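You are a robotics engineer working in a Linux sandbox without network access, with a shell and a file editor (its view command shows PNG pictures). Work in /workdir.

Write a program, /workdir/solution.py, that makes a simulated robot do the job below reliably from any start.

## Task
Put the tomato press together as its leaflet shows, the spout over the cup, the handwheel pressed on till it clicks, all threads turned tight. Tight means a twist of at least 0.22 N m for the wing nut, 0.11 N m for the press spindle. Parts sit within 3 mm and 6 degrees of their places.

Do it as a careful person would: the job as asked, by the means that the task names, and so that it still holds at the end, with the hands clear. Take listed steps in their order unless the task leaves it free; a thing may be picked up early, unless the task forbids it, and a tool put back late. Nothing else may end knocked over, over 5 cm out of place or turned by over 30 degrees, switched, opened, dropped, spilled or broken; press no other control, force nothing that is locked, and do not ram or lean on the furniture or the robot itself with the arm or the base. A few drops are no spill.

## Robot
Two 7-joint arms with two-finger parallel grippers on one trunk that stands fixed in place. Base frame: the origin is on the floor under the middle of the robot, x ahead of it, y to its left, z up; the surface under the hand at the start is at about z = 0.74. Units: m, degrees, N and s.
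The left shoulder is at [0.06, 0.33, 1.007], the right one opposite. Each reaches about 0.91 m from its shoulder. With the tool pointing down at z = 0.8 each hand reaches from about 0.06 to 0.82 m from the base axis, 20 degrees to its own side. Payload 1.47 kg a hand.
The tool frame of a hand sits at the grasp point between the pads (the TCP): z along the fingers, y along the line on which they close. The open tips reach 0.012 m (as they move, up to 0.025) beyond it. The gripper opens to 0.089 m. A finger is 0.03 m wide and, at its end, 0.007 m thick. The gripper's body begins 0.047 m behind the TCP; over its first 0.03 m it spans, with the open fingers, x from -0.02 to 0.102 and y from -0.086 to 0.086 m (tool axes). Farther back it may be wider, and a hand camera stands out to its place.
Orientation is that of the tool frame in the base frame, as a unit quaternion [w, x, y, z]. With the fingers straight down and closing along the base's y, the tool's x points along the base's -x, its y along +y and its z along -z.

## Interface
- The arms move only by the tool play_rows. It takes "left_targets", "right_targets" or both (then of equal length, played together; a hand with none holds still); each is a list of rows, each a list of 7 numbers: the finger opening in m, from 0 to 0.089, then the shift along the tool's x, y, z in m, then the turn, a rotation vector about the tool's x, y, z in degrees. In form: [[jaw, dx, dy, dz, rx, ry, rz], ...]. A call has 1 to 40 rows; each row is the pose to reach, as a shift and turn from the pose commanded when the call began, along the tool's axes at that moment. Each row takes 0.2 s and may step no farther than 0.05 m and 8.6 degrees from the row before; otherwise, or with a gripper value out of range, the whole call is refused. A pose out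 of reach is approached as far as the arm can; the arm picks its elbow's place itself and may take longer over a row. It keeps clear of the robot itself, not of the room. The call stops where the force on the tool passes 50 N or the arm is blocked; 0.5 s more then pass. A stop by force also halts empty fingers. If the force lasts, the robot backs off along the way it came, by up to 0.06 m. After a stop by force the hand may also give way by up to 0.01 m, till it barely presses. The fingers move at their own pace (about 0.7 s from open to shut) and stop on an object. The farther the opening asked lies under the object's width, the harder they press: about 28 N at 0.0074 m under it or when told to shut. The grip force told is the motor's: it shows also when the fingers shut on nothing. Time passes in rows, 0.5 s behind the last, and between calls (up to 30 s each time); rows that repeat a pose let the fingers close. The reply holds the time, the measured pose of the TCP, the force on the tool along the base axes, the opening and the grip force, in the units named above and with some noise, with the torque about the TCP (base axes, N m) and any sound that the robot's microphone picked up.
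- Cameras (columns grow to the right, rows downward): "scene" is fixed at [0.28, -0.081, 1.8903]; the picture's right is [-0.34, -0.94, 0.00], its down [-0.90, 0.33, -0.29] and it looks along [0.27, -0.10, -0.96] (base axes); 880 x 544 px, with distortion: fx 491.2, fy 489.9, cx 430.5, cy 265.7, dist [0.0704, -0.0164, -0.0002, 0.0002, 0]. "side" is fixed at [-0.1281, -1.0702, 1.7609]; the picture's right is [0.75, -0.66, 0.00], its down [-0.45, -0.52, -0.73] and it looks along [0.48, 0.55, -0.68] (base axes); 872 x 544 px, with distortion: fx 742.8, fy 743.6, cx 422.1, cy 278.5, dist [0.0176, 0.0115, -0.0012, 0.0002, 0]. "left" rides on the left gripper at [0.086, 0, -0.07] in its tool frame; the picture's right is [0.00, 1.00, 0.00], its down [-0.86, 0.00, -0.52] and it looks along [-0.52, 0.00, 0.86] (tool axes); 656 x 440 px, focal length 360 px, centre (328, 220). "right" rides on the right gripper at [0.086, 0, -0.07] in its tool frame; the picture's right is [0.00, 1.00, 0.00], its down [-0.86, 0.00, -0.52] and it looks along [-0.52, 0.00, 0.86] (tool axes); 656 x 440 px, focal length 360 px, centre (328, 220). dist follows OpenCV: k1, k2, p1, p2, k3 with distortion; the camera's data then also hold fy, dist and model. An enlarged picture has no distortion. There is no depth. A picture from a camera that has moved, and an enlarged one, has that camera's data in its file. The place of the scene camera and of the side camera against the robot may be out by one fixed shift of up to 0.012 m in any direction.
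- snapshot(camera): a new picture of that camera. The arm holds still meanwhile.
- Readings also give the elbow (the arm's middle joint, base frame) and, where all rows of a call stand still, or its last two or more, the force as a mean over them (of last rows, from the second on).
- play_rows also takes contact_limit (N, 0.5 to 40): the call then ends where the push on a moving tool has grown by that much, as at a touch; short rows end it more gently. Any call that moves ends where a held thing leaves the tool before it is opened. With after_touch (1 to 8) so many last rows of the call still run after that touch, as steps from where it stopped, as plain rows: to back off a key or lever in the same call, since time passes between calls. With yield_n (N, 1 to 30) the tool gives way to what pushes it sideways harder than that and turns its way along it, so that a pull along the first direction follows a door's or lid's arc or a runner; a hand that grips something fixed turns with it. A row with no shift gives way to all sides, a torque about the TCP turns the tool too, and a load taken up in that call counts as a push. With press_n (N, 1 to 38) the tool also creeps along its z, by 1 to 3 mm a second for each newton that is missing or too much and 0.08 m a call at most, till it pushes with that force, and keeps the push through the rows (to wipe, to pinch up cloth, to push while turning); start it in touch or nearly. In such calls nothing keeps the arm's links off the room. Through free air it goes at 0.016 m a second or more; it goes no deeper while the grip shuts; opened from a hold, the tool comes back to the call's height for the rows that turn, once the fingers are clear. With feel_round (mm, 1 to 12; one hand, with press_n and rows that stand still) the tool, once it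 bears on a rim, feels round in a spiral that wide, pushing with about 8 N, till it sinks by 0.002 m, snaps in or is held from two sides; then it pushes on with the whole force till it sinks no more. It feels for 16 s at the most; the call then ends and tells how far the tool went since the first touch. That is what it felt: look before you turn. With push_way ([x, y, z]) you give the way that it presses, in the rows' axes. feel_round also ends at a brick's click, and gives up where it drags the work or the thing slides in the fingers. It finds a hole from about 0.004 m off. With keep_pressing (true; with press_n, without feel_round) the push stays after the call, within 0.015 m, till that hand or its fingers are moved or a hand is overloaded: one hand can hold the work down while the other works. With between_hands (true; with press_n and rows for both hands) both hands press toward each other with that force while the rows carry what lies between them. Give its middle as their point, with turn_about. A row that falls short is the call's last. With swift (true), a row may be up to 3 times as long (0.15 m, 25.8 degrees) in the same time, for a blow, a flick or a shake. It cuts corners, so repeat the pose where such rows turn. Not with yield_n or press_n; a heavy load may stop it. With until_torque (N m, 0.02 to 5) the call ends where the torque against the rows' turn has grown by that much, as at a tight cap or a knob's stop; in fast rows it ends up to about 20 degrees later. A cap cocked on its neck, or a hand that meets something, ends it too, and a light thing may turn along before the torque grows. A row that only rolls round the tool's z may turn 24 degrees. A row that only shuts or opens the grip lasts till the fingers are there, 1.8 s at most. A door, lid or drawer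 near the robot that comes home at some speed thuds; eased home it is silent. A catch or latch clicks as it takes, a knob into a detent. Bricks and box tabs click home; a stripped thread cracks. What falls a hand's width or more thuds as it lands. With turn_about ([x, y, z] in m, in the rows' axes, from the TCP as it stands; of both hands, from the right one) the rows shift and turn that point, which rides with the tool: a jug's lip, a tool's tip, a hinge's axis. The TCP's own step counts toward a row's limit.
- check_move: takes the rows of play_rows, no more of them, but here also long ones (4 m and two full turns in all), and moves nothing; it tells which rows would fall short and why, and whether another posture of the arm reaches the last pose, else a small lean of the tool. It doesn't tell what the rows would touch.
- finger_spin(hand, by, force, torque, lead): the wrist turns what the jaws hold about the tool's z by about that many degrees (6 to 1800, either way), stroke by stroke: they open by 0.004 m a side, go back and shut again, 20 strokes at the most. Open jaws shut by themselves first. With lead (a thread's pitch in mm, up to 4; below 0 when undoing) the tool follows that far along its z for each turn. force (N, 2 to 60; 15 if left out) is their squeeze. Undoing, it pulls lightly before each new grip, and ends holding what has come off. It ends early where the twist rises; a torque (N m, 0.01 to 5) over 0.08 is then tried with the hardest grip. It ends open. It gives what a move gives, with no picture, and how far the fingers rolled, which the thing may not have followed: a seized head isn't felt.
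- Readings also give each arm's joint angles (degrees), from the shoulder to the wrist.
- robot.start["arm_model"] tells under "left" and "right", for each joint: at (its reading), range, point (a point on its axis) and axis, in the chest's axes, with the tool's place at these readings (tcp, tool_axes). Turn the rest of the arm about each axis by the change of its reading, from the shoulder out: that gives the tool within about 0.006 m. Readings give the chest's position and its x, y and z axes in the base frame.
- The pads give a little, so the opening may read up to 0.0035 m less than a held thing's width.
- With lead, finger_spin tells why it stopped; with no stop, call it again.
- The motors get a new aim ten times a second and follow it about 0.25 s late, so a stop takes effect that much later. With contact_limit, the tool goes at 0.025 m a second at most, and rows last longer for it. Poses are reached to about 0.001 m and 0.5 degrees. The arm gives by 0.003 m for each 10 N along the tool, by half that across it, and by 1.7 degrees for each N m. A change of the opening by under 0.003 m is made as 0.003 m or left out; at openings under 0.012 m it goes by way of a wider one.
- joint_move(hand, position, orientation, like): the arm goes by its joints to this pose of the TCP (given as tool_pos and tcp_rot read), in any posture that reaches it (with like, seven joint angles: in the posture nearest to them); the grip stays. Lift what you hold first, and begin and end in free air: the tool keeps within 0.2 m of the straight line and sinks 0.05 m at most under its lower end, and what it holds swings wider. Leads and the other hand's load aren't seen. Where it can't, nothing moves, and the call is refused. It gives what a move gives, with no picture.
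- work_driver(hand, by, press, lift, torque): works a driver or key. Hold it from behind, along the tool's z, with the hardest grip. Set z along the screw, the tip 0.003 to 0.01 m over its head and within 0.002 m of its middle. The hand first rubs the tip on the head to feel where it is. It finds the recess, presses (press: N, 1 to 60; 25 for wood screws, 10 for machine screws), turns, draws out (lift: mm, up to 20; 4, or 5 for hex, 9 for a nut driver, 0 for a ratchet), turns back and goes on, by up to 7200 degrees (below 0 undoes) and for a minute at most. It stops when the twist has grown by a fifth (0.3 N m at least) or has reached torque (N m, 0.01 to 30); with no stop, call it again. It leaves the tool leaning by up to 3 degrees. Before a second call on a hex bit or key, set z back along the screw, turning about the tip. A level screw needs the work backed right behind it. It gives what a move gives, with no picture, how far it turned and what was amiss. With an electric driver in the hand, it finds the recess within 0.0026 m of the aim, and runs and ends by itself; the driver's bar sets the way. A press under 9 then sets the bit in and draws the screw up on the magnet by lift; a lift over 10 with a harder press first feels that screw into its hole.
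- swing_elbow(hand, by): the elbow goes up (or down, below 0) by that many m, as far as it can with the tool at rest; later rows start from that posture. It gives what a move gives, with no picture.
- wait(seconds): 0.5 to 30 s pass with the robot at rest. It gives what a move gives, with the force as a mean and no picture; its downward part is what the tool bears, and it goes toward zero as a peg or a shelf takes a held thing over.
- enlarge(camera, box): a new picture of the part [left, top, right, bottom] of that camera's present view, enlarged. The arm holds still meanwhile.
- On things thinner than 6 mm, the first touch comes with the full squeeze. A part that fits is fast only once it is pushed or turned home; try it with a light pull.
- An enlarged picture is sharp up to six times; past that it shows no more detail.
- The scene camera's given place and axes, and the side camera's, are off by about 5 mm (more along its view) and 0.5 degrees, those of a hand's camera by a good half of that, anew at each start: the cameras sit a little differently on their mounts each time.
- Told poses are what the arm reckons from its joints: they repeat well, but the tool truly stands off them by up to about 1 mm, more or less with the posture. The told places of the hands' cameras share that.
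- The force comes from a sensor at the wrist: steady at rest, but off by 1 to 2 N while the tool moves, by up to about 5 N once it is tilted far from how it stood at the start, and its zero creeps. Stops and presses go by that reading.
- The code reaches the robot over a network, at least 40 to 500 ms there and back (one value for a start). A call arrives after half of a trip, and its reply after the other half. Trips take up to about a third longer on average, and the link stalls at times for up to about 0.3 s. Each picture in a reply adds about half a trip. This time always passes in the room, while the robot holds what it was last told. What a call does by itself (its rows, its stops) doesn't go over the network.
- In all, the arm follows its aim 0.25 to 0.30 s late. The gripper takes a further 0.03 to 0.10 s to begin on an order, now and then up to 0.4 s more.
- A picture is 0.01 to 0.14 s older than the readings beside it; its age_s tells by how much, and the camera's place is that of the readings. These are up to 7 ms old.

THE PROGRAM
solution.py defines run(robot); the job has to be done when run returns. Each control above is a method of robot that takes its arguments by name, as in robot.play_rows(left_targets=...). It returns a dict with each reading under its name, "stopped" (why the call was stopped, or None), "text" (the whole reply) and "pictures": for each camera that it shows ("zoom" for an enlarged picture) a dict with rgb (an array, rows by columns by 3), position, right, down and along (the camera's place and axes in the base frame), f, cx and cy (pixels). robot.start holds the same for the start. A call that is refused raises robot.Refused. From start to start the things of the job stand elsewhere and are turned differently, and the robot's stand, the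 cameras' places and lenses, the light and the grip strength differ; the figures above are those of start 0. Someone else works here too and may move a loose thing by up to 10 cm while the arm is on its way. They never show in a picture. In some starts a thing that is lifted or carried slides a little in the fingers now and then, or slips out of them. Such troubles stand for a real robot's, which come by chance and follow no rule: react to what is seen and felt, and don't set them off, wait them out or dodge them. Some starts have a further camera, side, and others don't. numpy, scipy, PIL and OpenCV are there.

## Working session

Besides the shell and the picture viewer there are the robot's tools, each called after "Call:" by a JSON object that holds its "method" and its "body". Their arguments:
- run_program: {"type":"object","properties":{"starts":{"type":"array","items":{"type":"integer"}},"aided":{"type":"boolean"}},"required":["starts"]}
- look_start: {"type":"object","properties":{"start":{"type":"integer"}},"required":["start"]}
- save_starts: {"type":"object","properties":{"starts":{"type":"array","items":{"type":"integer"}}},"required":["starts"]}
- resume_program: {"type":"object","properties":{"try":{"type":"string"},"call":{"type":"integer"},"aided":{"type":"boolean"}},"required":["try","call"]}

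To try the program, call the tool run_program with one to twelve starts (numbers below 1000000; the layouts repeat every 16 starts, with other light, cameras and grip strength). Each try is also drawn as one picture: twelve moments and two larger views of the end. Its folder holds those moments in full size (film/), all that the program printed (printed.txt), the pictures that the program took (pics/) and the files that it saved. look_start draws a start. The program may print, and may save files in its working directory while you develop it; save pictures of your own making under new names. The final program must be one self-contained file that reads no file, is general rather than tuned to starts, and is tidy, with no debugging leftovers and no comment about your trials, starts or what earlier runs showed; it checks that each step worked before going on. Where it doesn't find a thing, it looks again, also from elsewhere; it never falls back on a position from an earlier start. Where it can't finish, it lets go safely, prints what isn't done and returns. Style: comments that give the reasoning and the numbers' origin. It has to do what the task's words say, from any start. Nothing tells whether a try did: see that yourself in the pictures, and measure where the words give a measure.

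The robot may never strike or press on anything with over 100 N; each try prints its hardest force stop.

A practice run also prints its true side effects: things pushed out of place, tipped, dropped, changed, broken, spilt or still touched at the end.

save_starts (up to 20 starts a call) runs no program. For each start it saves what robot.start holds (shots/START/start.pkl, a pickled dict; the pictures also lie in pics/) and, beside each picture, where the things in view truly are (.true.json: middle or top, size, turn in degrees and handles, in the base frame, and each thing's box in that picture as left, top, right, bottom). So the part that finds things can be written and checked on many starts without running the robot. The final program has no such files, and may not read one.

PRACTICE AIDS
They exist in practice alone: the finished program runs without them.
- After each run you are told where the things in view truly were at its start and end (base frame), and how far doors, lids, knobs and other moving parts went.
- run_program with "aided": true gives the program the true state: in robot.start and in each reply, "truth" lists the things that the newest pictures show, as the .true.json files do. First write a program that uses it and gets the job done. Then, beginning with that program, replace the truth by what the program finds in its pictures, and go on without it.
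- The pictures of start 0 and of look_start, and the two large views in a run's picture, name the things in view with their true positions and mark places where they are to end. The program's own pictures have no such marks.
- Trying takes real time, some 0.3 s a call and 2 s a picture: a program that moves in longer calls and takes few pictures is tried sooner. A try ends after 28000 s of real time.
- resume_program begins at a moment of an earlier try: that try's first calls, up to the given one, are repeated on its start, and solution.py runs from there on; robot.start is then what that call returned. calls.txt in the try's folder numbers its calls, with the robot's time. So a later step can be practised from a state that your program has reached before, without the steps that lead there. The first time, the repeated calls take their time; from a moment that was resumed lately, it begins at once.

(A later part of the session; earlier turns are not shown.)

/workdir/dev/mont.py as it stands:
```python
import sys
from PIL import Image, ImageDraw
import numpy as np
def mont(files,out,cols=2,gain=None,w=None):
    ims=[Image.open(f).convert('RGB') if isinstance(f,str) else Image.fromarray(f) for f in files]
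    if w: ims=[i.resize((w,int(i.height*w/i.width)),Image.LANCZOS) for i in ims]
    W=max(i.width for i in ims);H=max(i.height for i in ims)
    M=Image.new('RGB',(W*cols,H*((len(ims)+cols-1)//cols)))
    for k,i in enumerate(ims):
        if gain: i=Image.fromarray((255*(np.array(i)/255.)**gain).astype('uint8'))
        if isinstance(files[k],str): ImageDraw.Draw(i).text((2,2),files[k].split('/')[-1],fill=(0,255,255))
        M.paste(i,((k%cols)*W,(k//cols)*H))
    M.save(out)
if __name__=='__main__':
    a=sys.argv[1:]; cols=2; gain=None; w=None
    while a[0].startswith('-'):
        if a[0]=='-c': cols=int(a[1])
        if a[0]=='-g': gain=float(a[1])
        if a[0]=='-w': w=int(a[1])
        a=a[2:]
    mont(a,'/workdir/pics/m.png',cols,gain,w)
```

```bash
cd /workdir; cat src/a_math.py src/b_arm.py src/c_vision.py
```

```text
import itertools
from dataclasses import dataclass, field

import cv2
import numpy as np
from scipy.spatial.transform import Rotation

# ---------------------------------------------------------------------------------------------
# Poses. All lengths are in mm and all angles in degrees. The frame is the robot's base frame
# raised to the table's nominal height, so z is the height over the table. A pose is a 4x4 matrix.
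# ---------------------------------------------------------------------------------------------
TABLE_Z = 740.0
UP = np.array([0.0, 0.0, 1.0])


def from_metres(point):
    return np.asarray(point, float) * 1000 - TABLE_Z * UP


def pose(position=(0, 0, 0), turn=(0, 0, 0)):
    """A pose from a position and a rotation vector or matrix."""
    result = np.eye(4)
    result[:3, 3] = position
    result[:3, :3] = turn if np.ndim(turn) == 2 else Rotation.from_rotvec(turn, degrees=True).as_matrix()
    return result


def upright(x=0.0, y=0.0, z=0.0, yaw=0.0):
    return pose((x, y, z), (0, 0, yaw))


def inv(frame):
    return np.linalg.inv(frame)


def apply(frame, points):
    return np.asarray(points, float) @ frame[:3, :3].T + frame[:3, 3]


def shifted(frame, shift):
    return pose(shift) @ frame


def raised(frame, height):
    return shifted(frame, height * UP)


def turn_vector(matrix):
    return Rotation.from_matrix(matrix[:3, :3]).as_rotvec(degrees=True)


def norm(vectors):
    return np.linalg.norm(vectors, axis=-1)


def unit(vectors):
    return vectors / (norm(vectors)[..., None] + 1e-12)


def heading(vector):
    return np.degrees(np.arctan2(vector[1], vector[0]))


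def direction(angle):
    return np.array([np.cos(np.radians(angle)), np.sin(np.radians(angle)), 0.0])


def wrap(angle):
    return (angle + 180) % 360 - 180


def yaw_of(frame):
    return heading(frame[:3, 0])


def lean_of(frame):
    return np.degrees(np.arccos(np.clip(frame[2, 2], -1, 1)))


def tool_turn(yaw, tilt=0.0):
    """Fingers down with the camera on the side `yaw`, then tipped toward that side by `tilt`."""
    return upright(yaw=yaw) @ pose(turn=(0, -tilt, 0)) @ pose(turn=(180, 0, 0))


# ---------------------------------------------------------------------------------------------
# The arm. Link lengths and joint ranges are those of robot.start["arm_model"]; the left arm's
# readings count the odd joints the other way round.
# ---------------------------------------------------------------------------------------------
SHOULDERS = {'left': np.array([60.0, 330, 267]), 'right': np.array([60.0, -330, 267])}
JOINT_SIGNS = {'left': np.array([-1, 1, -1, 1, -1, 1, -1]), 'right': np.ones(7)}
JOINT_LOW = np.array([-173, -114, -173, -1, -173, -93, -173])
JOINT_HIGH = np.array([173, 116, 173, 179, 173, 176, 173])
UPPER_ARM, FOREARM = np.array([52.5, 0, 293]), np.array([-77.5, 0, 342.5])
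WRIST_TO_TCP = np.array([-76, 0, 246.8])
TOOL_FLIP = np.diag([-1.0, -1, 1])


def about(axis, radians):
    radians = np.asarray(radians)
    return Rotation.from_rotvec(radians[..., None] * np.eye(3)['xyz'.index(axis)]).as_matrix()


def forward(side, joints):
    """The tool's pose, the elbow and the wrist for these joint readings."""
    q = np.radians(joints * JOINT_SIGNS[side])
    upper = about('z', q[0]) @ about('y', q[1]) @ about('z', q[2])
    lower = upper @ about('y', q[3])
    last = lower @ about('z', q[4]) @ about('y', q[5])
    elbow = SHOULDERS[side] + upper @ UPPER_ARM
    wrist = elbow + lower @ FOREARM
    return pose(wrist + last @ WRIST_TO_TCP, last @ about('z', q[6]) @ TOOL_FLIP), elbow, wrist


def reach_left(side, tool):
    """By how much the arm could stretch farther at this pose. The wrist can circle the tool's axis."""
    span = tool[:3, 3] - WRIST_TO_TCP[2] * tool[:3, 2] - SHOULDERS[side]
    axial = span @ tool[:3, 2]
    radial = norm(span - axial * tool[:3, 2]) + WRIST_TO_TCP[0]
    return norm(UPPER_ARM) + norm(FOREARM) - np.hypot(axial, radial)


def posture(side, tool):
    """Joint readings for the pose with the elbow as nearly on top as may be, or None.

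    For each value of the last joint the wrist's place is known, and the rest follows in closed form."""
    q7 = np.radians(np.arange(-172, 173, 2.0))
    last = tool[:3, :3] @ TOOL_FLIP @ about('z', -q7)
    span = tool[:3, 3] - last @ WRIST_TO_TCP - SHOULDERS[side]
    bend = (norm(span) ** 2 - norm(UPPER_ARM) ** 2 - norm(FOREARM) ** 2) / (2 * norm(UPPER_ARM) * norm(FOREARM))
    q4 = np.arccos(np.clip(bend, -1, 1)) + np.arctan2(*UPPER_ARM[::2]) - np.arctan2(*FOREARM[::2])
    in_lower, in_last = about('y', -q4) @ UPPER_ARM + FOREARM, np.einsum('nji,nj->ni', last, span)
    sine = -in_last[:, 1] / in_lower[:, 0]
    q5 = np.arcsin(np.clip(sine, -1, 1))
    q6 = np.arctan2(in_lower[:, 0] * np.cos(q5), in_lower[:, 2]) - np.arctan2(in_last[:, 0], in_last[:, 2])
    upper = last @ about('y', -q6) @ about('z', -q5) @ about('y', -q4)
    options = []
    for sign in (1, -1):
        q1 = np.arctan2(sign * upper[:, 1, 2], sign * upper[:, 0, 2])
        q2 = sign * np.arccos(np.clip(upper[:, 2, 2], -1, 1))
        q3 = np.arctan2(sign * upper[:, 2, 1], -sign * upper[:, 2, 0])
        joints = wrap(np.degrees(np.stack([q1, q2, q3, q4, q5, q6, q7], 1))) * JOINT_SIGNS[side]
        options.extend(joints[(bend < 1) & (abs(sine) < 1) & ((joints > JOINT_LOW) & (joints < JOINT_HIGH)).all(1)])
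    if not options:
        return None
    options = np.array(options)
    twist = ((options[:, [0, 2, 4]] / (120, 60, 60)) ** 2).sum(1) + (np.maximum(abs(options[:, 6]) - 140, 0) / 30) ** 2
    return options[twist.argmin()] if twist.min() < 4 else None


def tip_length(opening):
    """How far the finger tips stand beyond the TCP: 12 mm when open, swinging out on 55 mm links."""
    return np.sqrt(55 ** 2 - (opening / 2 - 9) ** 2) - 30.04


def gripper_balls(opening, reach):
    """The gripper as balls (x, y, z, radius) in the tool frame, with its finger tips at z = `reach`."""
    pad, balls = opening / 2, []
    for side in (1, -1):
        # The finger is a plate of 30 x 40 x 7 mm with a rib on its back; thin links lead to the knuckle.
        for behind, x in itertools.product((1, 8, 16, 24, 32, 39), (-14, -7, 0, 7, 14)):
            back = 11 if abs(x) < 8 and behind > 1 else 6
            balls += [(x, side * (pad + y), reach - behind, 1) for y in (1, back)]
        links = ((8, 44), (10, 56), (18, 50), (26, 57), (34, 66), (35, 78), (20, 86))
        balls += [(0, side * (pad + y), reach - behind, 8) for y, behind in links]
    for z, x, y in itertools.product((-57, -75, -95, -115, -135), (-1, 1), range(-40, 41, 16)):
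        balls.append((x * (13 - (z + 57) * 0.18), y, z, 10))
    balls += [(-41, 0, z, 18) for z in (-107, -91)]                        # the box opposite the camera
    balls += [(87, 0, -78, 21), (70, 0, -95, 9), (58, 0, -103, 9), (46, 0, -111, 9)]  # the camera and its stalk
    balls += [(0, 0, z, 44) for z in range(-160, -270, -25)]               # flange and wrist housing
    return np.array(balls, float)


def arm_balls(tool, elbow, wrist):
    """The wrist and the forearm as balls in the frame of their arguments."""
    housing = apply(tool, (0, 0, -WRIST_TO_TCP[2]))
    centres = np.vstack([np.linspace(housing, wrist, 3)[1:], np.linspace(wrist, elbow, 10)[1:]])
    return np.hstack([centres, np.full((len(centres), 1), 58.0)])


# ---------------------------------------------------------------------------------------------
# Vision. Bare metal mirrors the table, so colour blobs do not outline the parts; their rims do.
# A part is a list of edge samples. It is found by correlating these with the edge directions in
# pictures rectified to each rim's height, and measured by pulling the samples onto the edges.
# ---------------------------------------------------------------------------------------------
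CAMERA_MOUNT = pose((86.4, 0, -69.8), np.array([[0, 1, 0], [-0.856, 0, -0.517], [-0.517, 0, 0.856]]).T)


def sample(image, pixels):
    flat = pixels.reshape(-1, 2).astype(np.float32)
    rows = np.pad(flat, ((0, -len(flat) % 1024), (0, 0))).reshape(-1, 1024, 2)  # remap limits the map's sides
    values = cv2.remap(image, rows, None, cv2.INTER_LINEAR).reshape(-1, image.shape[2])
    return values[:len(flat)].reshape(pixels.shape[:-1] + (-1,))


def edges_seen_from(eye, edges, frame):
    """Points and tangents of the samples that face the eye; those of round sides move out to the outline."""
    points = apply(frame, edges[:, :3])
    tangents, *faces = (edges[:, k:k + 3] @ frame[:3, :3].T for k in (3, 6, 9))
    toward = unit(eye - points)
    facing = np.maximum(*((face * toward).sum(1) for face in faces)) >= 0
    return (points + edges[:, 12:] * unit(np.cross(tangents, toward)))[facing], tangents[facing]


class View:
    """One picture of a hand's camera."""

    def __init__(self, picture, hand):
        self.hand, self.opening = hand, hand.opening
        axes = Rotation.from_matrix(np.array([picture['right'], picture['down'], picture['along']]).T)
        self.told = pose(from_metres(picture['position']), axes.as_matrix())
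        self.focal = picture['f']
        self.centre = np.array([picture['cx'], picture['cy']]) - 0.5
        self.size = np.array(picture['rgb'].shape[1::-1])
        # Logarithms make contrast independent of the light. Channels: brightness, red over green and
        # blue over green; the last two count double, as grey steel and wood differ mostly in hue.
        logs = np.log(cv2.GaussianBlur(picture['rgb'].astype(np.float32), (0, 0), 0.7) + 12)
        self.colour = logs @ np.array([[0.3, 0.5, 0.2], [2, -2, 0], [0, -2, 2]], np.float32).T

    @property
    def camera(self):
        return self.hand.to_world @ self.told @ self.hand.mount_error

    def project(self, points):
        local = apply(inv(self.camera), points)
        return local[..., :2] / np.maximum(local[..., 2:], 1) * self.focal + self.centre

    def shows(self, points, margin=3):
        """Which points lie inside the picture and are not behind a finger."""
        pixels = self.project(points)
        inside = ((pixels > margin) & (pixels < self.size - 1 - margin)).all(-1)
        to_tool = CAMERA_MOUNT @ inv(self.hand.to_world @ self.told)
        eye, ends = apply(to_tool, self.camera[:3, 3]), apply(to_tool, points)
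        tip = tip_length(self.opening)
        # The camera looks between the fingers. A ray is cut if it meets a finger or a knuckle in one of
        # these planes beside the gap: (distance from the pad, start of the finger behind its tip).
        for beside, behind in ((0, -2), (4, -2), (8, -2), (14, 18), (24, 40), (34, 50), (45, 62)):
            share = (self.opening / 2 + beside) / np.maximum(abs(ends[..., 1] - eye[1]), 1e-6)
            hit = eye + share[..., None] * (ends - eye)
            inside &= ~((share < 0.99) & (abs(hit[..., 0]) < 18) & (hit[..., 2] < tip - behind))
        return inside

    def edge_points(self, edges, frame):
        """Points and tangents of the samples that this picture would show of a part at `frame`."""
        points, tangents = edges_seen_from(self.camera[:3, 3], edges, frame)
        shown = self.shows(points)
        return points[shown], tangents[shown]

    def nearest_edges(self, points, tangents, reach):
        """For each sample the pixel of the best edge within `reach` mm, its normal and a weight of 0 to 1."""
        pixels = self.project(points)
        along = unit(self.project(points + 0.1 * tangents) - pixels)
        normals = along[:, ::-1] * (1, -1)
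        scale = self.focal / np.maximum(norm(points - self.camera[:3, 3]), 30)
        span = max(reach * np.median(scale), 1.5)
        offsets = np.arange(-np.ceil(2 * span) - 2, np.ceil(2 * span) + 3) / 2
        line = pixels[:, None] + offsets[:, None] * normals[:, None]
        before, after = (sample(self.colour, line + side * along[:, None]) for side in (-1.2, 1.2))
        profile = (before + after + sample(self.colour, line)) / 3
        strength = norm(profile[:, 2:] - profile[:, :-2])
        offsets = offsets[1:-1]
        left, middle, right = strength[:, :-2], strength[:, 1:-1], strength[:, 2:]
        clear = np.maximum(middle - norm(after - before)[:, 2:-2] / 2.4, 0)  # crossing edges do not count
        weights = clear ** 2 / (clear ** 2 + 0.03 ** 2)                      # 0.03 per pixel: well over the grain
        merit = (middle >= np.maximum(left, right)) * weights * clear ** 0.3 * np.exp(-(offsets[1:-1] / span) ** 2)
        best = np.arange(len(points)), merit.argmax(1)
        vertex = 0.25 * (left - right)[best] / np.minimum((left + right - 2 * middle)[best], -1e-9)
        found = pixels + (offsets[1:-1][best[1]] + np.clip(vertex, -0.25, 0.25))[:, None] * normals
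        return found, normals / scale[:, None], weights[best] * (merit[best] > 0)


def fit(views, edges, frame_for, spread, reaches=(2.0, 1.2, 0.7, 0.5, 0.4)):
    """Pull a model onto the pictures' edges.

    `frame_for(x)` gives the part's pose for the unknowns x, which start at zero and are expected
    within `spread`. Returns the pose and the share of the visible samples that lie on an edge."""
    x, spread, share = np.zeros(len(spread)), np.asarray(spread, float), 0.0
    for reach in reaches:
        matches, frame = [], frame_for(x)
        for view in views:
            points, tangents = view.edge_points(edges, frame)
            if len(points):
                matches.append((view, apply(inv(frame), points), *view.nearest_edges(points, tangents, reach)))
        if sum(len(match[1]) for match in matches) < 15:
            return frame, 0.0

        def misses(unknowns):
            moved = frame_for(unknowns)
            return np.concatenate([((view.project(apply(moved, local)) - found) * normals).sum(1)
                                   for view, local, found, normals, _ in matches])

        weights, miss = np.concatenate([match[4] for match in matches]), misses(x)
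        slopes = np.stack([(misses(x + 0.01 * step) - miss) / 0.01 for step in np.eye(len(x))], 1)
        change = np.zeros(len(x))
        for _ in range(4):
            # Neighbouring samples share their errors, so each counts as a measurement good to 1 mm only.
            trust = weights / (1 + ((miss + slopes @ change) / (0.4 * reach)) ** 2) ** 2
            change = np.linalg.solve(slopes.T * trust @ slopes + np.diag(spread ** -2),
                                     -slopes.T * trust @ miss - x / spread ** 2)
        x = x + change
        share = np.mean(weights * (abs(miss + slopes @ change) < max(0.5, reach)))
    return frame_for(x), share


class Sweep:
    """Edge directions over a window of the table, pooled from several views, for any height.

    An edge is sharp only at its true height, where all the views agree on it. Directions are kept
    as complex numbers of twice their angle, so grain and wood streaks cancel round a closed rim."""

    def __init__(self, views, middle, half, cell):
        self.cell, self.planes, self.sources = cell, {}, []
        self.corner = np.asarray(middle[:2]) - half
        self.shape = tuple((2 * np.broadcast_to(half, 2) / cell).astype(int))
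        for view in views:
            shrink = min(1.0, 1.3 * view.camera[2, 3] / view.focal / cell)
            image = cv2.resize(view.colour, None, fx=shrink, fy=shrink, interpolation=cv2.INTER_AREA)
            lens = np.array([[view.focal, 0, view.centre[0] + 0.5], [0, view.focal, view.centre[1] + 0.5], [0, 0, 1]])
            lens = np.array([[shrink, 0, -0.5], [0, shrink, -0.5], [0, 0, 1]]) @ lens
            pixels = np.stack(np.meshgrid(*map(np.arange, image.shape[1::-1]), [1]), -1)[:, :, 0]
            rays = pixels[::2, ::2] @ np.linalg.inv(lens).T
            shown = view.shows(apply(view.camera, 300 * rays)).astype(np.float32)
            image = np.dstack([image, cv2.resize(shown, image.shape[1::-1])])
            self.sources.append((image, lens @ inv(view.camera)[:3]))

    def plane(self, z):
        if z not in self.planes:
            total, count = np.zeros(self.shape, np.complex64), np.zeros(self.shape, np.float32)
            to_table = np.array([[0, self.cell, self.corner[0]], [self.cell, 0, self.corner[1]], [0, 0, z], [0, 0, 1]])
            for image, projection in self.sources:
                flat = cv2.warpPerspective(image, projection @ to_table, self.shape[::-1], flags=cv2.WARP_INVERSE_MAP + 1)
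                shown = cv2.erode((flat[..., 3] > 0.99).astype(np.uint8), np.ones((3, 3)))
                left, top, width, height = cv2.boundingRect(shown)
                if width:
                    box = np.s_[top:top + height, left:left + width]
                    dx, dy = (cv2.Sobel(flat[box], -1, *order, scale=1 / 8)[..., :3] for order in ((0, 1), (1, 0)))
                    doubled = ((dx + 1j * dy) ** 2).sum(-1)
                    total[box] += shown[box] * doubled / (abs(doubled) + 0.04 ** 2)
                    count[box] += shown[box]
            self.planes[z] = total / (count + 0.1)
        return self.planes[z]

    def scores(self, edges, frame):
        """For each cell, how well the part fits when shifted from `frame` to there: -1 to 1."""
        points, tangents = edges_seen_from(1e4 * UP, edges, frame)
        weights = -(tangents[:, 0] - 1j * tangents[:, 1]) ** 2
        heights = np.round(points[:, 2] / 3) * 3
        total = np.zeros(self.shape, np.complex64)
        rows, columns = self.shape
        for (i, j), z, weight in zip(np.round(points[:, :2] / self.cell).astype(int), heights, weights):
            if abs(i) < rows and abs(j) < columns:
                source = self.plane(z)[max(i, 0):rows + min(i, 0), max(j, 0):columns + min(j, 0)]
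                total[max(-i, 0):rows + min(-i, 0), max(-j, 0):columns + min(-j, 0)] += np.complex64(weight) * source
        return total.real / abs(weights).sum()

    def peaks(self, edges, frames, count, apart):
        """The best (score, pose) pairs over all the window and all of `frames`, at least `apart` mm apart."""
        maps = np.array([self.scores(edges, frame) for frame in frames])
        best, found = maps.max(0), []
        for _ in range(count):
            i, j = np.unravel_index(best.argmax(), best.shape)
            place = (*(self.corner + self.cell * np.array([i, j])), 0)
            found.append((best[i, j], shifted(frames[maps[:, i, j].argmax()], place)))
            cv2.circle(best, (int(j), int(i)), int(apart / self.cell), -1, -1)
        return found
```

```bash
cd /workdir; cat src/d_parts.py src/e_plan.py src/f_hand.py
```

```text
# ---------------------------------------------------------------------------------------------
# The parts, as measured in calibrated pictures of the hand cameras. Each has its origin in the
# middle of its underside, as it stands in the finished press.
# ---------------------------------------------------------------------------------------------
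ROD_Y, ROD_TOP, PEDESTAL_TOP, RING_X = 94.0, 213.7, 80.0, -106.0


def rim(radius, z, x=0.0, y=0.0, up=1, out=1, keep=None):
    """Edge samples of a circle between a face that looks `up` and a wall that looks `out`.

    A sample is a point, its tangent, the normals of its two faces and the radius of a round side."""
    angles = np.linspace(0, 2 * np.pi, int(np.clip(3 * radius, 24, 90)), endpoint=False)
    radial = np.stack([np.cos(angles), np.sin(angles), 0 * angles], 1)
    edges = np.hstack([radial * radius + (x, y, z), np.cross(UP, radial), 0 * radial + up * UP, out * radial,
                       0 * radial[:, :1]])
    return edges if keep is None else edges[keep(edges[:, 0], edges[:, 1])]


def line(start, end, radius=0.0, step=2.5):
    """Edge samples of a straight edge or, with a radius, of both outlines of a cylinder."""
    start, end = np.array(start, float), np.array(end, float)
    return np.array([[*point, *unit(end - start), *np.zeros(6), side] for side in {radius, -radius}
                     for point in np.linspace(start, end, max(3, int(norm(end - start) / step)))])


def both_sides(*edges):
    """The edges and their mirror images across y = 0."""
    edges = np.vstack(edges)
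    return np.vstack([edges, edges * ([1, -1, 1] * 4 + [1])])


def moved(edges, frame):
    vectors = [edges[:, k:k + 3] @ frame[:3, :3].T for k in (3, 6, 9)]
    return np.hstack([apply(frame, edges[:, :3]), *vectors, edges[:, 12:]])


def disc(radius, low, high, x=0.0, y=0.0, bore=-1e3):
    """A solid is its pose, its half sizes, the radius that widens its footprint and that of its bore."""
    return upright(x, y, (low + high) / 2), (0, 0, (high - low) / 2), radius, bore


def block(xs, ys, zs, frame=np.eye(4)):
    corners = np.array([xs, ys, zs], float)
    return frame @ pose(corners.mean(1)), abs(corners[:, 1] - corners[:, 0]) / 2, 0.0, -1e3


@dataclass
class Grip:
    tool: np.ndarray     # the tool's pose in the part's frame
    width: float         # what the jaws read when they hold
    gap: float           # their opening on the way in
    cost: float
    final: bool          # good enough to mount the part with, not just to move it over the table


def pinches(places, width, gap, depths, tilts=range(0, 51, 10), final_tilt=50, cost=0.0, across=(0, 6, 11)):
    """Grips that close along y at each of `places`.

    Tilting about the closing axis leaves the pads flat on the part and adds reach. The place is met
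    by a point `depth` behind the tips; for low parts it lies `across` toward the corner that dips."""
    return [Grip(place @ tool_turn(0, tilt) @ pose((np.sign(tilt) * aside, 0, depth - tip_length(width))), width, gap,
                 cost + abs(tilt) / 50 + aside / 20 + rank / 2, abs(tilt) <= final_tilt)
            for place, tilt, (rank, depth), aside in itertools.product(places, tilts, enumerate(depths), across)
            if tilt or not aside]


def lying(lean, z, height):
    """A rest pose that leans by `lean` and has the point z of the part's axis `height` over the table."""
    return pose(height * UP, (0, lean, 0)) @ upright(z=-z)


@dataclass
class Kind:
    name: str
    edges: np.ndarray
    face: np.ndarray                 # samples on faces that look up, to check the colour
    paint: str
    solids: list
    grips: list = field(default_factory=list)
    repeat: int = 0                  # it looks the same after this turn about its axis; 0 for a round part
    rests: tuple = (np.eye(4),)      # how it may rest, the usual way first
    score: float = 0.5               # least correlation to count as found; look-alikes stay below
    count: int = 1

    def __post_init__(self):
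        self.middle = (self.edges[:, :3].min(0) + self.edges[:, :3].max(0)) / 2 * UP
        self.radius = norm(self.edges[:, :3] - self.middle).max()


BASE = Kind('base', np.vstack([
    rim(47.95, PEDESTAL_TOP), rim(30.45, 16, RING_X), rim(26.3, 16, RING_X),
    both_sides(rim(4.25, ROD_TOP, y=ROD_Y), rim(9.85, PEDESTAL_TOP, y=ROD_Y), *(
        line((*a, 9), (*b, 9), step=6) for a, b in (((55.5, 0), (55.5, 98)), ((36, 118), (-38, 118)),
                                                    ((-54, 111), (-135, 40)), ((-140.5, 26), (-140.5, 0)))))]),
    rim(30, PEDESTAL_TOP), 'red',
    [block((-50, 56), (-118, 118), (0, 10)), block((-95, 0), (-100, 100), (0, 10)), disc(45, 0, 16, -98),
     disc(48, 0, PEDESTAL_TOP), *(disc(r, 0, top, y=y) for r, top in ((10, 80), (5.2, ROD_TOP)) for y in (ROD_Y, -ROD_Y))],
    repeat=360, score=0.25)
# The leaflet is an A3 sheet on a stand that leans back by 30 degrees; its origin is on its lower edge.
LEAFLET = Kind('leaflet', both_sides(line((0, 0, 1), (0, 208, 1), step=8), line((2, 210, 4), (25, 210, 44))),
               line((10, -180, 18), (10, 180, 18), step=10), 'grey',
               [block((0, 140), (-214, 214), (-100, 325), pose(turn=(0, 30, 0))), block((0, 230), (-214, 214), (0, 60),
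                                                                                    upright(35))], repeat=360, score=0.3)
RACK = Kind('rack', np.vstack([
    both_sides(line((-97, 49.7, 21.5), (97, 49.7, 21.5), step=6), line((99.3, 0, 21.5), (99.3, 48, 21.5), step=6),
               line((-99.3, 0, 21.5), (-99.3, 48, 21.5), step=6), rim(12.5, 33.3, -54.5, 27)),
    rim(8.4, 21.5, 70, -25), rim(5.5, 21.5, 12, -25), rim(9, 125.5, 15.5, 28), rim(9, 125.5, 72.5, 28)]),
    rim(9, 33.3, -54.5, 27), 'grey',
    [block((-100, 100), (-50, 50), (0, 22)), *(block((-74, -35), (y - 5.5, y + 5.5), (0, 31)) for y in (27, -27))],
    repeat=360, score=0.35)

CUP = Kind('cup', np.vstack([rim(28, 60), rim(26.25, 60)]), rim(27.1, 60), 'grey', [disc(28, 0, 60)],
           pinches([upright(z=48)], 56, 72, (14, 8)))
SIEVE = Kind('sieve', np.vstack([rim(29, 21), rim(22, 21)]), rim(25.5, 21), 'grey', [disc(29, 16, 21), disc(24, 0, 16)],
             pinches([upright(z=18.5)], 58, 72, (7,)))
PAN = Kind('pan', np.vstack([*(rim(r, 22, keep=lambda x, y: x > -70) for r in (74.75, 71.75)), both_sides(
    rim(6, 3, y=ROD_Y), line((-100, 13.5, 22), (-76, 13.5, 22)), line((-100, 10.5, 22), (-76, 10.5, 22)),
    line((14, 82, 3), (14, 107, 3)), line((-14, 82, 3), (-14, 107, 3)), line((-13, 108, 3), (13, 108, 3)))]),
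    rim(40, 3), 'grey',
    [disc(74.75, 0, 22, bore=71.75), disc(72, 0, 3), block((-100, -73), (-13.5, 13.5), (0, 22)),
     block((-14, 14), (-108, 108), (0, 3)), *(disc(4.7, 0, 8, *(60 * direction(a))[:2]) for a in range(45, 360, 90))],
    pinches([upright(-91, 0, 12, yaw) for yaw in (0, 180)], 27, 38, (9.5, 7), (0, 10), across=(0,))
    + pinches([upright(yaw=a) @ upright(0, y, 13) for a in range(0, 360, 15) for y in (72.5, -72.5)], 4.5, 13, (8,),
              (0, 10), -1, 1.0, (0,)),
    repeat=360, score=0.42)
TRAY = Kind('tray', np.vstack([rim(56, 18), rim(53.75, 18)]), rim(47, 4), 'grey',
            [disc(56, 0, 18, bore=53.5), disc(56, 0, 4)],
            pinches([upright(0, y, 13.5) for y in (53.7, -53.7)], 4.6, 13, (7, 5), (0, 10, 20), across=(0, 6)))
BASKET = Kind('basket', np.vstack([rim(51.5, 72), rim(49, 72)]), rim(50.25, 72), 'grey', [disc(51.5, 0, 72, bore=49)],
              pinches([upright(0, y, 59) for y in (49.1, -49.1)], 4.8, 14, (16,), (0, 10, 20, 30), across=(0,)))
PLATE = Kind('plate', np.vstack([rim(11, 83), rim(6.5, 83), rim(47, 4.5)[::2]]), rim(35, 6), 'red',
             [disc(47, 0, 6), disc(11, 0, 83)], pinches([upright(z=76)], 22, 36, (14, 7)))
PAD = Kind('pad', np.vstack([rim(12, 17.5), rim(13, 7, up=-1), line((0, 0, 8), (0, 0, 16), 13, 1.5)]), rim(5, 15), 'yellow',
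           [disc(13, 7, 17.5), disc(5, 0, 7)], pinches([upright(z=12)], 26, 38, (7, 5), range(-50, 51, 10)),
           rests=(np.eye(4), lying(49, 12, 13.2)), score=0.4)
TUBE = Kind('tube', np.vstack([rim(9, 104), rim(6.5, 104)]), rim(7.7, 104), 'grey', [disc(9, 0, 104)],
            pinches([upright(z=94)], 18, 30, (14,), across=(0,)), rests=(upright(z=21.5),), score=0.62, count=2)
BEAM = Kind('crossbeam', both_sides(
    line((16, 0, 16), (16, 110, 16), step=4), line((-16, 0, 16), (-16, 110, 16), step=4),
    line((-14, 112, 16), (14, 112, 16)), rim(5.45, 16, y=ROD_Y), rim(8.25, 16, keep=lambda x, y: y > 0)),
    line((0, 20, 16), (0, 80, 16), 9), 'red', [block((-16, 16), (-112, 112), (0, 16))],
    pinches([upright(z=9, yaw=90)], 32, 44, (7,), (0, 10, 20), across=(0, 6))
    + [grip for y in (0, 20, -20, 40, -40, 55, -55) for roll in (0, 5, -5, 10, -10, 15, -15) if y or roll
       for grip in pinches([upright(0, y, 9 + abs(roll) / 5, 90) @ pose(turn=(roll, 0, 0))], 32, 44, (6,), range(0, 51, 10),
                           -1, (y / 35) ** 2 + (roll / 7) ** 2)],
    repeat=180, score=0.48)
WASHER = Kind('washer', np.vstack([rim(12.5, 2.5), rim(5.5, 2.5)]), rim(9, 2.5), 'grey', [disc(12.5, 0, 2.5)],
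              pinches([upright(z=1.25)], 25, 36, (5,), (0, 10, 20, 30), across=(11,)), rests=(upright(z=30.8),), count=2)
NUT = Kind('wing nut', np.vstack([*(rim(r, 11.7, keep=lambda x, y: abs(y) > 2.4) for r in (10, 6.25)), both_sides(
    *(line((12 * s, 1.8, 21), (19 * s, 1.8, 21), step=1.2) for s in (1, -1)))]), rim(8.1, 11.7), 'grey',
    [disc(10, 0, 11.7), block((-21, 21), (-2, 2), (3, 22))],
    pinches([upright(z=8)], 20, 32, (6, 4), final_tilt=0)
    + pinches([upright(z=8, yaw=a) for a in (20, -20, 40, -40)], 20, 40, (6, 4), final_tilt=-1, cost=1.0),
    repeat=180, score=0.45, count=2)
SPINDLE = Kind('spindle', np.vstack([
    rim(15, 56), rim(15, 44, up=-1), rim(4.5, 69), rim(6.5, 0, up=-1), line((0, 0, 45), (0, 0, 55), 15, 1.5),
    line((0, 0, 58), (0, 0, 67), 5.5, 1.5), line((0, 0, 2), (0, 0, 42), 7.5)]), line((0, 0, 5), (0, 0, 60)), 'grey',
    [disc(8, 0, 44), disc(15, 44, 56), disc(5.5, 56, 69)],
    pinches([upright(z=50)], 30, 44, (9, 6), range(-80, 81, 10), 50), rests=(lying(80, 50, 15.8),), score=0.31)
WHEEL = Kind('handwheel', np.vstack([*(rim(39.5, 5.5) + np.eye(13)[12] * side for side in (5.5, -5.5)),
                                     rim(13.5, 25), rim(10.5, 28.2)]), rim(39.5, 11), 'grey',
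             [disc(45, 0, 11, bore=34), disc(40, 0, 8), disc(13.5, 0, 28.2)], pinches([upright(z=19)], 27, 39, (8, 6)))
# The more telling shapes come first, so that what they cover is not taken for one of the later ones.
LOOSE_KINDS = (PAN, TRAY, BASKET, WHEEL, PLATE, BEAM, CUP, SIEVE, TUBE, WASHER, PAD, SPINDLE, NUT)


@dataclass(eq=False)
class Part:
    kind: Kind
    pose: np.ndarray
    mounted: bool = False

    @property
    def middle(self):
        return apply(self.pose, self.kind.middle)


# ---------------------------------------------------------------------------------------------
# Planning. Once the base is found, the world frame is its frame: x away from the robot, y along
# the line of the rods.
# ---------------------------------------------------------------------------------------------
WORK_AREA = np.array([350, 570])   # half sizes of this job's share of the bench
# The table, the wall behind it, and room for whatever the neighbours keep on either side.
ROOM = [block((-380, 400), (-2000, 580), (-100, 0)), block((390, 600), (-2000, 2000), (0, 1500)),
        block((-200, 400), (590, 2000), (0, 130)), block((130, 400), (-2000, -610), (0, 330))]


class Obstacles:
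    def __init__(self, parts, solids=()):
        solids = [*solids, *((part.pose @ solid[0], *solid[1:]) for part in parts for solid in part.kind.solids)]
        frames, self.half, self.radius, self.bore = (np.array(column, float) for column in zip(*solids))
        self.frames = inv(frames)

    def clearance(self, balls):
        """The least distance between any of the balls (x, y, z, radius) and any solid."""
        local = self.frames[:, :3, :3] @ balls[:, :3].T + self.frames[:, :3, 3:]
        x, y, z = (abs(local) - self.half[..., None]).transpose(1, 0, 2)

        def combined(a, b):
            return np.hypot(np.maximum(a, 0), np.maximum(b, 0)) + np.minimum(np.maximum(a, b), 0)

        across = np.maximum(combined(x, y) - self.radius[:, None], self.bore[:, None] - np.hypot(x, y))
        return (combined(across, z) - balls[:, 3]).min()


def placed_balls(frame, balls):
    return np.hstack([apply(frame, balls[:, :3]), balls[:, 3:]])


def outline_balls(kind):
    """Points on the part's solids, close enough together for the margins kept while carrying."""
    points = []
    for frame, (x, y, z), radius, _ in kind.solids:
        if radius:
            ring = [radius * direction(a) for a in np.linspace(0, 360, int(radius / 2) + 6, endpoint=False)]
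        else:
            ring = [(a, b, 0) for a in np.linspace(-x, x, int(x / 7) + 2) for b in np.linspace(-y, y, int(y / 7) + 2)]
        points += [apply(frame, ring + height * UP) for height in np.linspace(-z, z, int(z / 12) + 2)]
    return np.pad(np.vstack(points), ((0, 0), (0, 1)))


@dataclass
class Move:
    cost: float
    hand: 'Hand'
    grip: Grip
    start: np.ndarray    # the part's pose when taken and when put down, each turned about
    goal: np.ndarray     # its own axis the way that suits the hand


def alike(kind, frame):
    """All the poses in which the part is the same as at `frame`, in steps of 15 degrees for round ones."""
    return [frame @ upright(yaw=yaw) for yaw in range(0, 360, kind.repeat or 15)]


def easiest(hand, kind, grip, frames, opening, hover, others, budget):
    """Of the poses `frames` of a part, the one where the hand holds it most easily: (cost, pose) or None."""
    ranked = []
    for frame in frames:
        tool = frame @ grip.tool
        slack = min(hand.reach_left(tool), hand.reach_left(raised(tool, hover)))
        twist = abs(hand.twist(tool))
        if slack > 2 and twist < 150 and tool[2, 2] < -0.5:
            ranked.append((4 * (1 + tool[2, 2]) + max(0, 1 - slack / 25) ** 2 + (twist / 200) ** 2, frame))
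    gripper, best = gripper_balls(opening, tip_length(grip.width)), None
    table = Obstacles([], ROOM)
    for cost, frame in sorted(ranked, key=lambda entry: entry[0]):
        if cost >= budget:
            break
        tool = frame @ grip.tool
        balls = placed_balls(tool, gripper)
        # The table and the part itself are known to a few tenths of a mm; other things deserve a wider berth.
        if table.clearance(balls) < 1 or Obstacles([Part(kind, frame)]).clearance(balls) < 0.7:
            continue
        room = others.clearance(balls)
        joints = hand.posture(tool) if room > 1 else None
        if joints is None:
            continue
        arm_room = others.clearance(hand.arm_balls(joints))
        cost += 2 * max(0, 1 - room / 8) ** 2 + 2 * max(0, 1 - arm_room / 30) ** 2
        if arm_room > 5 and cost < budget:
            best, budget = (cost, frame), cost
    return best


def plan_move(hands, part, goals, hover, others, final):
    """The easiest way for one hand to take the part and lower it from `hover` above one of `goals`, or None."""
    kind, best = part.kind, None
    obstacles = Obstacles(others)
    starts, goals = alike(kind, part.pose), [frame for goal in goals for frame in alike(kind, goal)]
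    for grip, hand in itertools.product(sorted(kind.grips, key=lambda grip: grip.cost), hands):
        budget = (best.cost if best else 20) - grip.cost
        if budget <= 0 or final and not grip.final:
            continue
        take = easiest(hand, kind, grip, starts, grip.gap, 30, obstacles, budget)
        put = take and easiest(hand, kind, grip, goals, grip.width + RELEASE, hover, obstacles, budget - take[0])
        if put:
            best = Move(grip.cost + take[0] + put[0], hand, grip, take[1], put[1])
    return best


def plan_stopover(hands, part, goal, hover, others):
    """A move to a free spot of the table from where the part can be mounted, or None.

    It serves to change hands, or to trade a cramped or far-reaching grip for a proper one."""
    kind, rest = part.kind, part.kind.rests[0]
    obstacles, outline = Obstacles(others), outline_balls(kind)
    round_from_above = not kind.repeat and lean_of(rest) < 1
    spots = []
    for x, y, yaw in itertools.product(range(-320, -60, 30), range(-450, 451, 30),
                                       [0] if round_from_above else range(0, kind.repeat or 360, 45)):
        spot = upright(x, y, 0, yaw) @ rest
        balls = placed_balls(spot, outline)
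        if (abs(balls[:, :2]) < WORK_AREA).all():
            room = obstacles.clearance(balls * (1, 1, 0, 1) + (0, 0, 5, 0))
            if room > 15:
                spots.append((max(0, 60 - room) / 20 + np.hypot(x + 220, y) / 200, spot))
    best = None
    for cost, spot in sorted(spots, key=lambda entry: entry[0])[:60]:
        onward = plan_move(hands, Part(kind, spot), [goal], hover, others, True)
        there = onward and plan_move(hands, part, [spot], 30, others, False)
        if there:
            there.cost += cost + onward.cost
            best = there if best is None or there.cost < best.cost else best
        if best and cost > best.cost - 1 or there and onward.cost < 1.5:
            break
    return best


RELEASE = 6.0   # the jaws open by this much to let go


class Trouble(Exception):
    """Something did not go as planned; the message says what was seen."""


class Hand:
    """One arm with its gripper and camera. Its poses are in the world frame."""

    def __init__(self, robot, side):
        self.robot, self.side = robot, side
        self.to_world = np.eye(4)       # from the frame that this arm's readings are in
        self.mount_error = np.eye(4)    # from the camera's true pose to its told one
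        self.table_colour = np.zeros(3)
        self.jaws = 89.0                # the opening asked for
        self.load = np.zeros((0, 4))    # what it holds, as balls in the tool frame
        self.read(robot.start)

    def read(self, reply):
        def reading(name):
            return np.array(reply[f'{self.side}_{name}'], float)

        self.told = pose(from_metres(reading('tool_pos')), Rotation.from_quat(np.roll(reading('tcp_rot'), -1)).as_matrix())
        self.joints, self.opening = reading('joint angles'), float(reading('width')) * 1000
        self.force, self.torque = reading('ft_force'), reading('ft_torque')
        self.reply = reply
        return reply.get('stopped')

    @property
    def pose(self):
        return self.to_world @ self.told

    @property
    def shoulder(self):
        return apply(self.to_world, SHOULDERS[self.side])

    def reach_left(self, tool):
        return reach_left(self.side, inv(self.to_world) @ tool)

    def posture(self, tool):
        return posture(self.side, inv(self.to_world) @ tool)

    def bearing(self, point):
        return heading(point - self.shoulder)

    def twist(self, tool):
        """About what the last joint has to turn by; it ends at 175, where the camera faces the shoulder."""
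        return wrap(heading(tool[:3, 1]) + 90 - self.bearing(tool[:3, 3]))

    def arm_balls(self, joints):
        return placed_balls(self.to_world, arm_balls(*forward(self.side, joints)))
```

```bash
cd /workdir; cat dev/e9.py dev/t6.py dev/ds.py dev/truth.py
```

```text
import pickle,sys,time
class H:
    def __init__(s,robot,side): s.robot=robot; s.side=side; s.read(robot.start); s.jaw=89
    def read(s,r):
        w,x,y,z=r[s.side+'_tcp_rot']; s.pose=pose(from_metres(r[s.side+'_tool_pos']),Rotation.from_quat([x,y,z,w]).as_matrix()); s.opening=r[s.side+'_width']*1000; s.r=r
    def move(s,T,hold=0,**kw):
        D=inv(s.pose)@T; d=D[:3,3]; w=turn_vector(D); n=int(max(1,np.ceil(max(norm(d)/45,norm(w)/8))))
        rows=[[s.jaw/1000,*map(float,d*k/n/1000),*map(float,w*k/n)] for k in range(1,n+1)]; rows+=rows[-1:]*hold
        s.read(s.robot.play_rows(**{s.side+'_targets':rows},**kw))
    def jm(s,T):
        q=posture(s.side,T)
        if q is None: print('no posture',s.side,T[:3,3]); return False
        x,y,z,w=Rotation.from_matrix(T[:3,:3]).as_quat(); t0=s.r['t']
        try: s.read(s.robot.joint_move(hand=s.side,position=[float(v) for v in (T[:3,3]+TABLE_Z*UP)/1000],orientation=[float(v) for v in (w,x,y,z)],like=[float(v) for v in q]))
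        except s.robot.Refused as e: print('refused',s.side,T[:3,3],e); return False
        print('jm',s.side,round(s.r['t']-t0,1),(s.pose[:3,3]-T[:3,3]).round(1),q.round(),s.r['stopped']); return True
    def shot(s,tag,box=None):
        r=s.robot.snapshot(camera=s.side) if box is None else s.robot.enlarge(camera=s.side,box=box)
        p=dict(r['pictures'][s.side if box is None else 'zoom']); p['rgb']=cv2.imencode('.png',p['rgb'])[1]
        DATA.append(dict(tag=tag,side=s.side,pic=p,opening=s.opening,pose=s.pose))
        for t in r.get('truth',[]): TRUTH[(t['name'],round(t['centre'][0],2),round(t['centre'][1],2))]=t
DATA=[];TRUTH={}
TILES=[[x,y,x+328,y+220] for y in (0,220) for x in (0,328)]
def aim(target,dist,turn):
    return shifted(turn,np.array(target,float)-apply(turn@CAMERA_MOUNT,(0,0,dist)))
def run(robot):
    sys.stdout=open('log.txt','w'); sys.path.insert(0,'/workdir/dev'); import truth,os
    B=truth.BASE[int(os.getcwd().split('start')[-1])%16]
    hs=[H(robot,'left'),H(robot,'right')]
    park={h.side:shifted(tool_turn(sg*50),(250,sg*560,360)) for h,sg in zip(hs,(1,-1))}
    for h in hs:
        h.jaw=89; h.move(raised(h.pose,max(0,340-h.pose[2,3])))
    for h in hs: h.jm(park[h.side])
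    for h,sg in zip(hs,(1,-1)):
        bear=heading(np.r_[B,0]-SHOULDERS[h.side])
        # calibration: tool yaw and tilt vary
        for i,(yaw,tilt,tdir) in enumerate(((0,0,0),(-80,25,0),(0,50,0),(80,25,0),(-40,40,30),(40,40,-30))):
            turn=upright(yaw=bear+tdir)@pose(turn=(0,-tilt,0))@upright(yaw=yaw-tdir)@pose(turn=(180,0,0))
            for extra in (0,5,10,15,20,25,30,35,40):
                T=aim((B[0]-20,B[1],100),340,upright(yaw=bear)@pose(turn=(0,-extra,0))@upright(yaw=-bear)@turn)
                if reach_left(h.side,T)>10: break
            print('cal',i,extra,T[:3,3].round())
            if T[2,3]<260: T=aim((B[0]-20,B[1],100),340+(260-T[2,3])*1.3,pose(turn=T[:3,:3]))
            if h.jm(T): h.shot(f'calz{i}',[128,86,528,354])
        rod=np.array([B[0],B[1]+sg*94,213.5])
        if reach_left(h.side,shifted(tool_turn(0),rod+60*UP))>3:
            for i,yaw in enumerate((-110,-20,70,140)):
                if h.jm(shifted(tool_turn(bear+yaw),rod+60*UP)): h.move(h.pose,3); h.shot(f'rod{i}',[228,186,428,320])
        T=shifted(tool_turn(0),(B[0]-25,B[1],290))
        if reach_left(h.side,T)>1 and h.jm(T):
            h.jaw=0; h.move(raised(T,-178),3); h.move(raised(T,-192),contact_limit=1.5); print('TOUCH',h.side,h.pose[2,3]-tip_length(0),h.r[h.side+'_ft_force'],h.r['stopped']); h.move(T); h.jaw=89; h.move(T,3)
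        for i,(dx,dy) in enumerate(((-190,120),(110,120),(110,380),(-190,380))):
            c=np.array([B[0]+dx,B[1]+sg*dy,450]); turn=tool_turn(0,31)
            T=aim(c,0,turn)
            while reach_left(h.side,T)<10: T=shifted(T,-10*direction(heading(T[:3,3]-SHOULDERS[h.side])))
            if h.jm(T):
                pass
                for k,b in enumerate(TILES): h.shot(f'sv{i}{k}',b)
        h.jm(park[h.side])
    r=robot.snapshot(camera='scene')
    pickle.dump(dict(data=DATA,truth=list(TRUTH.values())),open('data.pkl','wb'))
    sys.stdout.close(); sys.stdout=sys.__stdout__
import sys; sys.path.insert(0,'/workdir/dev')
from ds import *
exec(source('a_math','b_arm','c_vision','d_parts','e_plan','f_hand'))
K={'juice cup':CUP,'seed sieve':SIEVE,'juice pan':PAN,'drain tray':TRAY,'press basket':BASKET,'pressing plate':PLATE,'thrust pad':PAD,'spacer tube':TUBE,'crossbeam':BEAM,'washer':WASHER,'wing nut':NUT,'press spindle':SPINDLE,'handwheel':WHEEL}
class R: start=pickle.load(open('shots/0/start.pkl','rb'))
def world(l):
    B=TR.BASE[l]-([8,0] if l in(12,14) else 0); hs=[Hand(R,'left'),Hand(R,'right')]
    for h in hs: h.to_world=upright(*-B)
    P=[Part(BASE,np.eye(4)),Part(LEAFLET,upright(163,85))]
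    for n,c,y,t in TR.layout(l):
        k=K[n]; x,yy=c[:2]-B; F=upright(x,yy)@k.rests[0]
        if k is PAN: F=upright(x,yy,0,y+90)@upright(12.5)
        if k is BEAM: F=upright(x,yy,0,y+90)
        if k is NUT: F=upright(x,yy,0,y)
        if k is SPINDLE: F=upright(x,yy,0,y-90)@upright(15)@k.rests[0]
        if k is PAD and t: F=upright(x,yy,0,-113)@k.rests[1]
        P.append(Part(k,F))
        if k is WASHER: ry=y+90
    m=np.mean([p.pose[:3,3] for p in P if p.kind is WASHER],0); P.append(Part(RACK,upright(m[0],m[1],0,ry)@upright(54.5)))
    return hs,P
ST=[(CUP,upright(-106,0,10),6),(SIEVE,upright(-106,0,54),16),(BEAM,None,0),(PAN,upright(z=80),134),(TRAY,upright(z=83),20),(BASKET,upright(z=87),15),(PLATE,upright(z=87),72),(PAD,upright(z=163),7),(TUBE,upright(0,94,83),131),(TUBE,upright(0,-94,83),131),(BEAM,upright(z=187),27),(WASHER,upright(0,94,208),6),(WASHER,upright(0,-94,208),6),(NUT,upright(0,94,207),7),(NUT,upright(0,-94,207),7),(SPINDLE,upright(z=195),8),(WHEEL,upright(z=236),13)]
def d(m):
    t=m.start@m.grip.tool; return '%s%.1f/t%d'%(m.hand.side[0],m.cost,180-lean_of(t))
for l in map(int,sys.argv[1:]):
    hs,P=world(l); t=time.time(); o=f'{l}:'
    for k,g,e in ST:
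        p=[p for p in P if p.kind is k and not p.mounted][0]; oth=[q for q in P if q is not p]; t1=time.time()
        gg=upright(z=187) if g is None else g
        gs=[gg@upright(yaw=a) for a in range(0,180,15)] if k is NUT else [gg]
        m=None if g is None else plan_move(hs,p,gs,e+10,oth,True); o+=' '+k.name[:4]+':'
        if m is None:
            m=plan_stopover(hs,p,gg,e+10,oth)
            if m is None: o+='NOSTOP'
            else:
                o+=d(m)+('[y%d r%d]'%(m.grip.tool[1,3],np.degrees(np.arcsin(m.grip.tool[2,1]))) if k is BEAM else '')+'>'; p.pose=m.goal; m=None if g is None else plan_move(hs,p,gs,e+10,oth,True)
        if g is not None: o+=d(m) if m else 'NONE'; p.pose=g; p.mounted=True
        if time.time()-t1>4: o+='(%ds)'%(time.time()-t1)
    print(o,flush=True)
import sys,glob,pickle,time,os
sys.path.insert(0,'/workdir/dev')
from mont import mont
import truth as TR
import numpy as np
np.set_printoptions(precision=2,suppress=True,linewidth=200)
def source(*names):
    return ''.join(open(f'/workdir/src/{f}.py').read() for f in names)
def dataset(path,keep=lambda t:True):
    import cv2
    d=pickle.load(open(path,'rb')); out=[]
    for e in d['data']:
        if keep(e['tag']): e['pic']['rgb']=cv2.imdecode(e['pic']['rgb'],1); out.append(e)
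    return out
import pickle,json,glob,numpy as np
BASE={}
for ls,p in (((0,2,4,8),(619,-235)),((1,5,6,7,13),(668,12)),((3,9,15),(668,-88)),((10,11),(668,-34)),((12,14),(678,117))):
    for l in ls: BASE[l]=np.array(p,float)
def layout(l):
    out=[];cur=None
    for line in open('/workdir/tab.txt'):
        if line.startswith('---'): cur=int(line.split()[2]); continue
        if cur==l%16:
            n=line[:line.index('[')].strip(); c=eval(line[line.index('['):line.index(']')+1]); r=line.split(']')[2].split()
            out.append((n,np.array(c)*1000-[0,0,740],float(r[0]),float(r[1])))
    return out
if __name__=='__main__':
    d={}
    for l in range(16):
        for n,c,y,t in layout(l): d.setdefault(n,[]).append([*(c[:2]-BASE[l]),np.hypot(c[0]-60,c[1]-330),np.hypot(c[0]-60,c[1]+330)])
    for n,v in d.items():
        v=np.array(v); print(f'{n:16s}',len(v),v.min(0)[:2].round(),v.max(0)[:2].round(),'best-arm dist',np.sort(v[:,2:].min(1))[[0,-3,-2,-1]].round())
    for l in range(16): print(l,[(n[:4],(c[:2]-BASE[l]).round().tolist(),y) for n,c,y,t in layout(l) if n in('crossbeam','press spindle','juice pan')])
```

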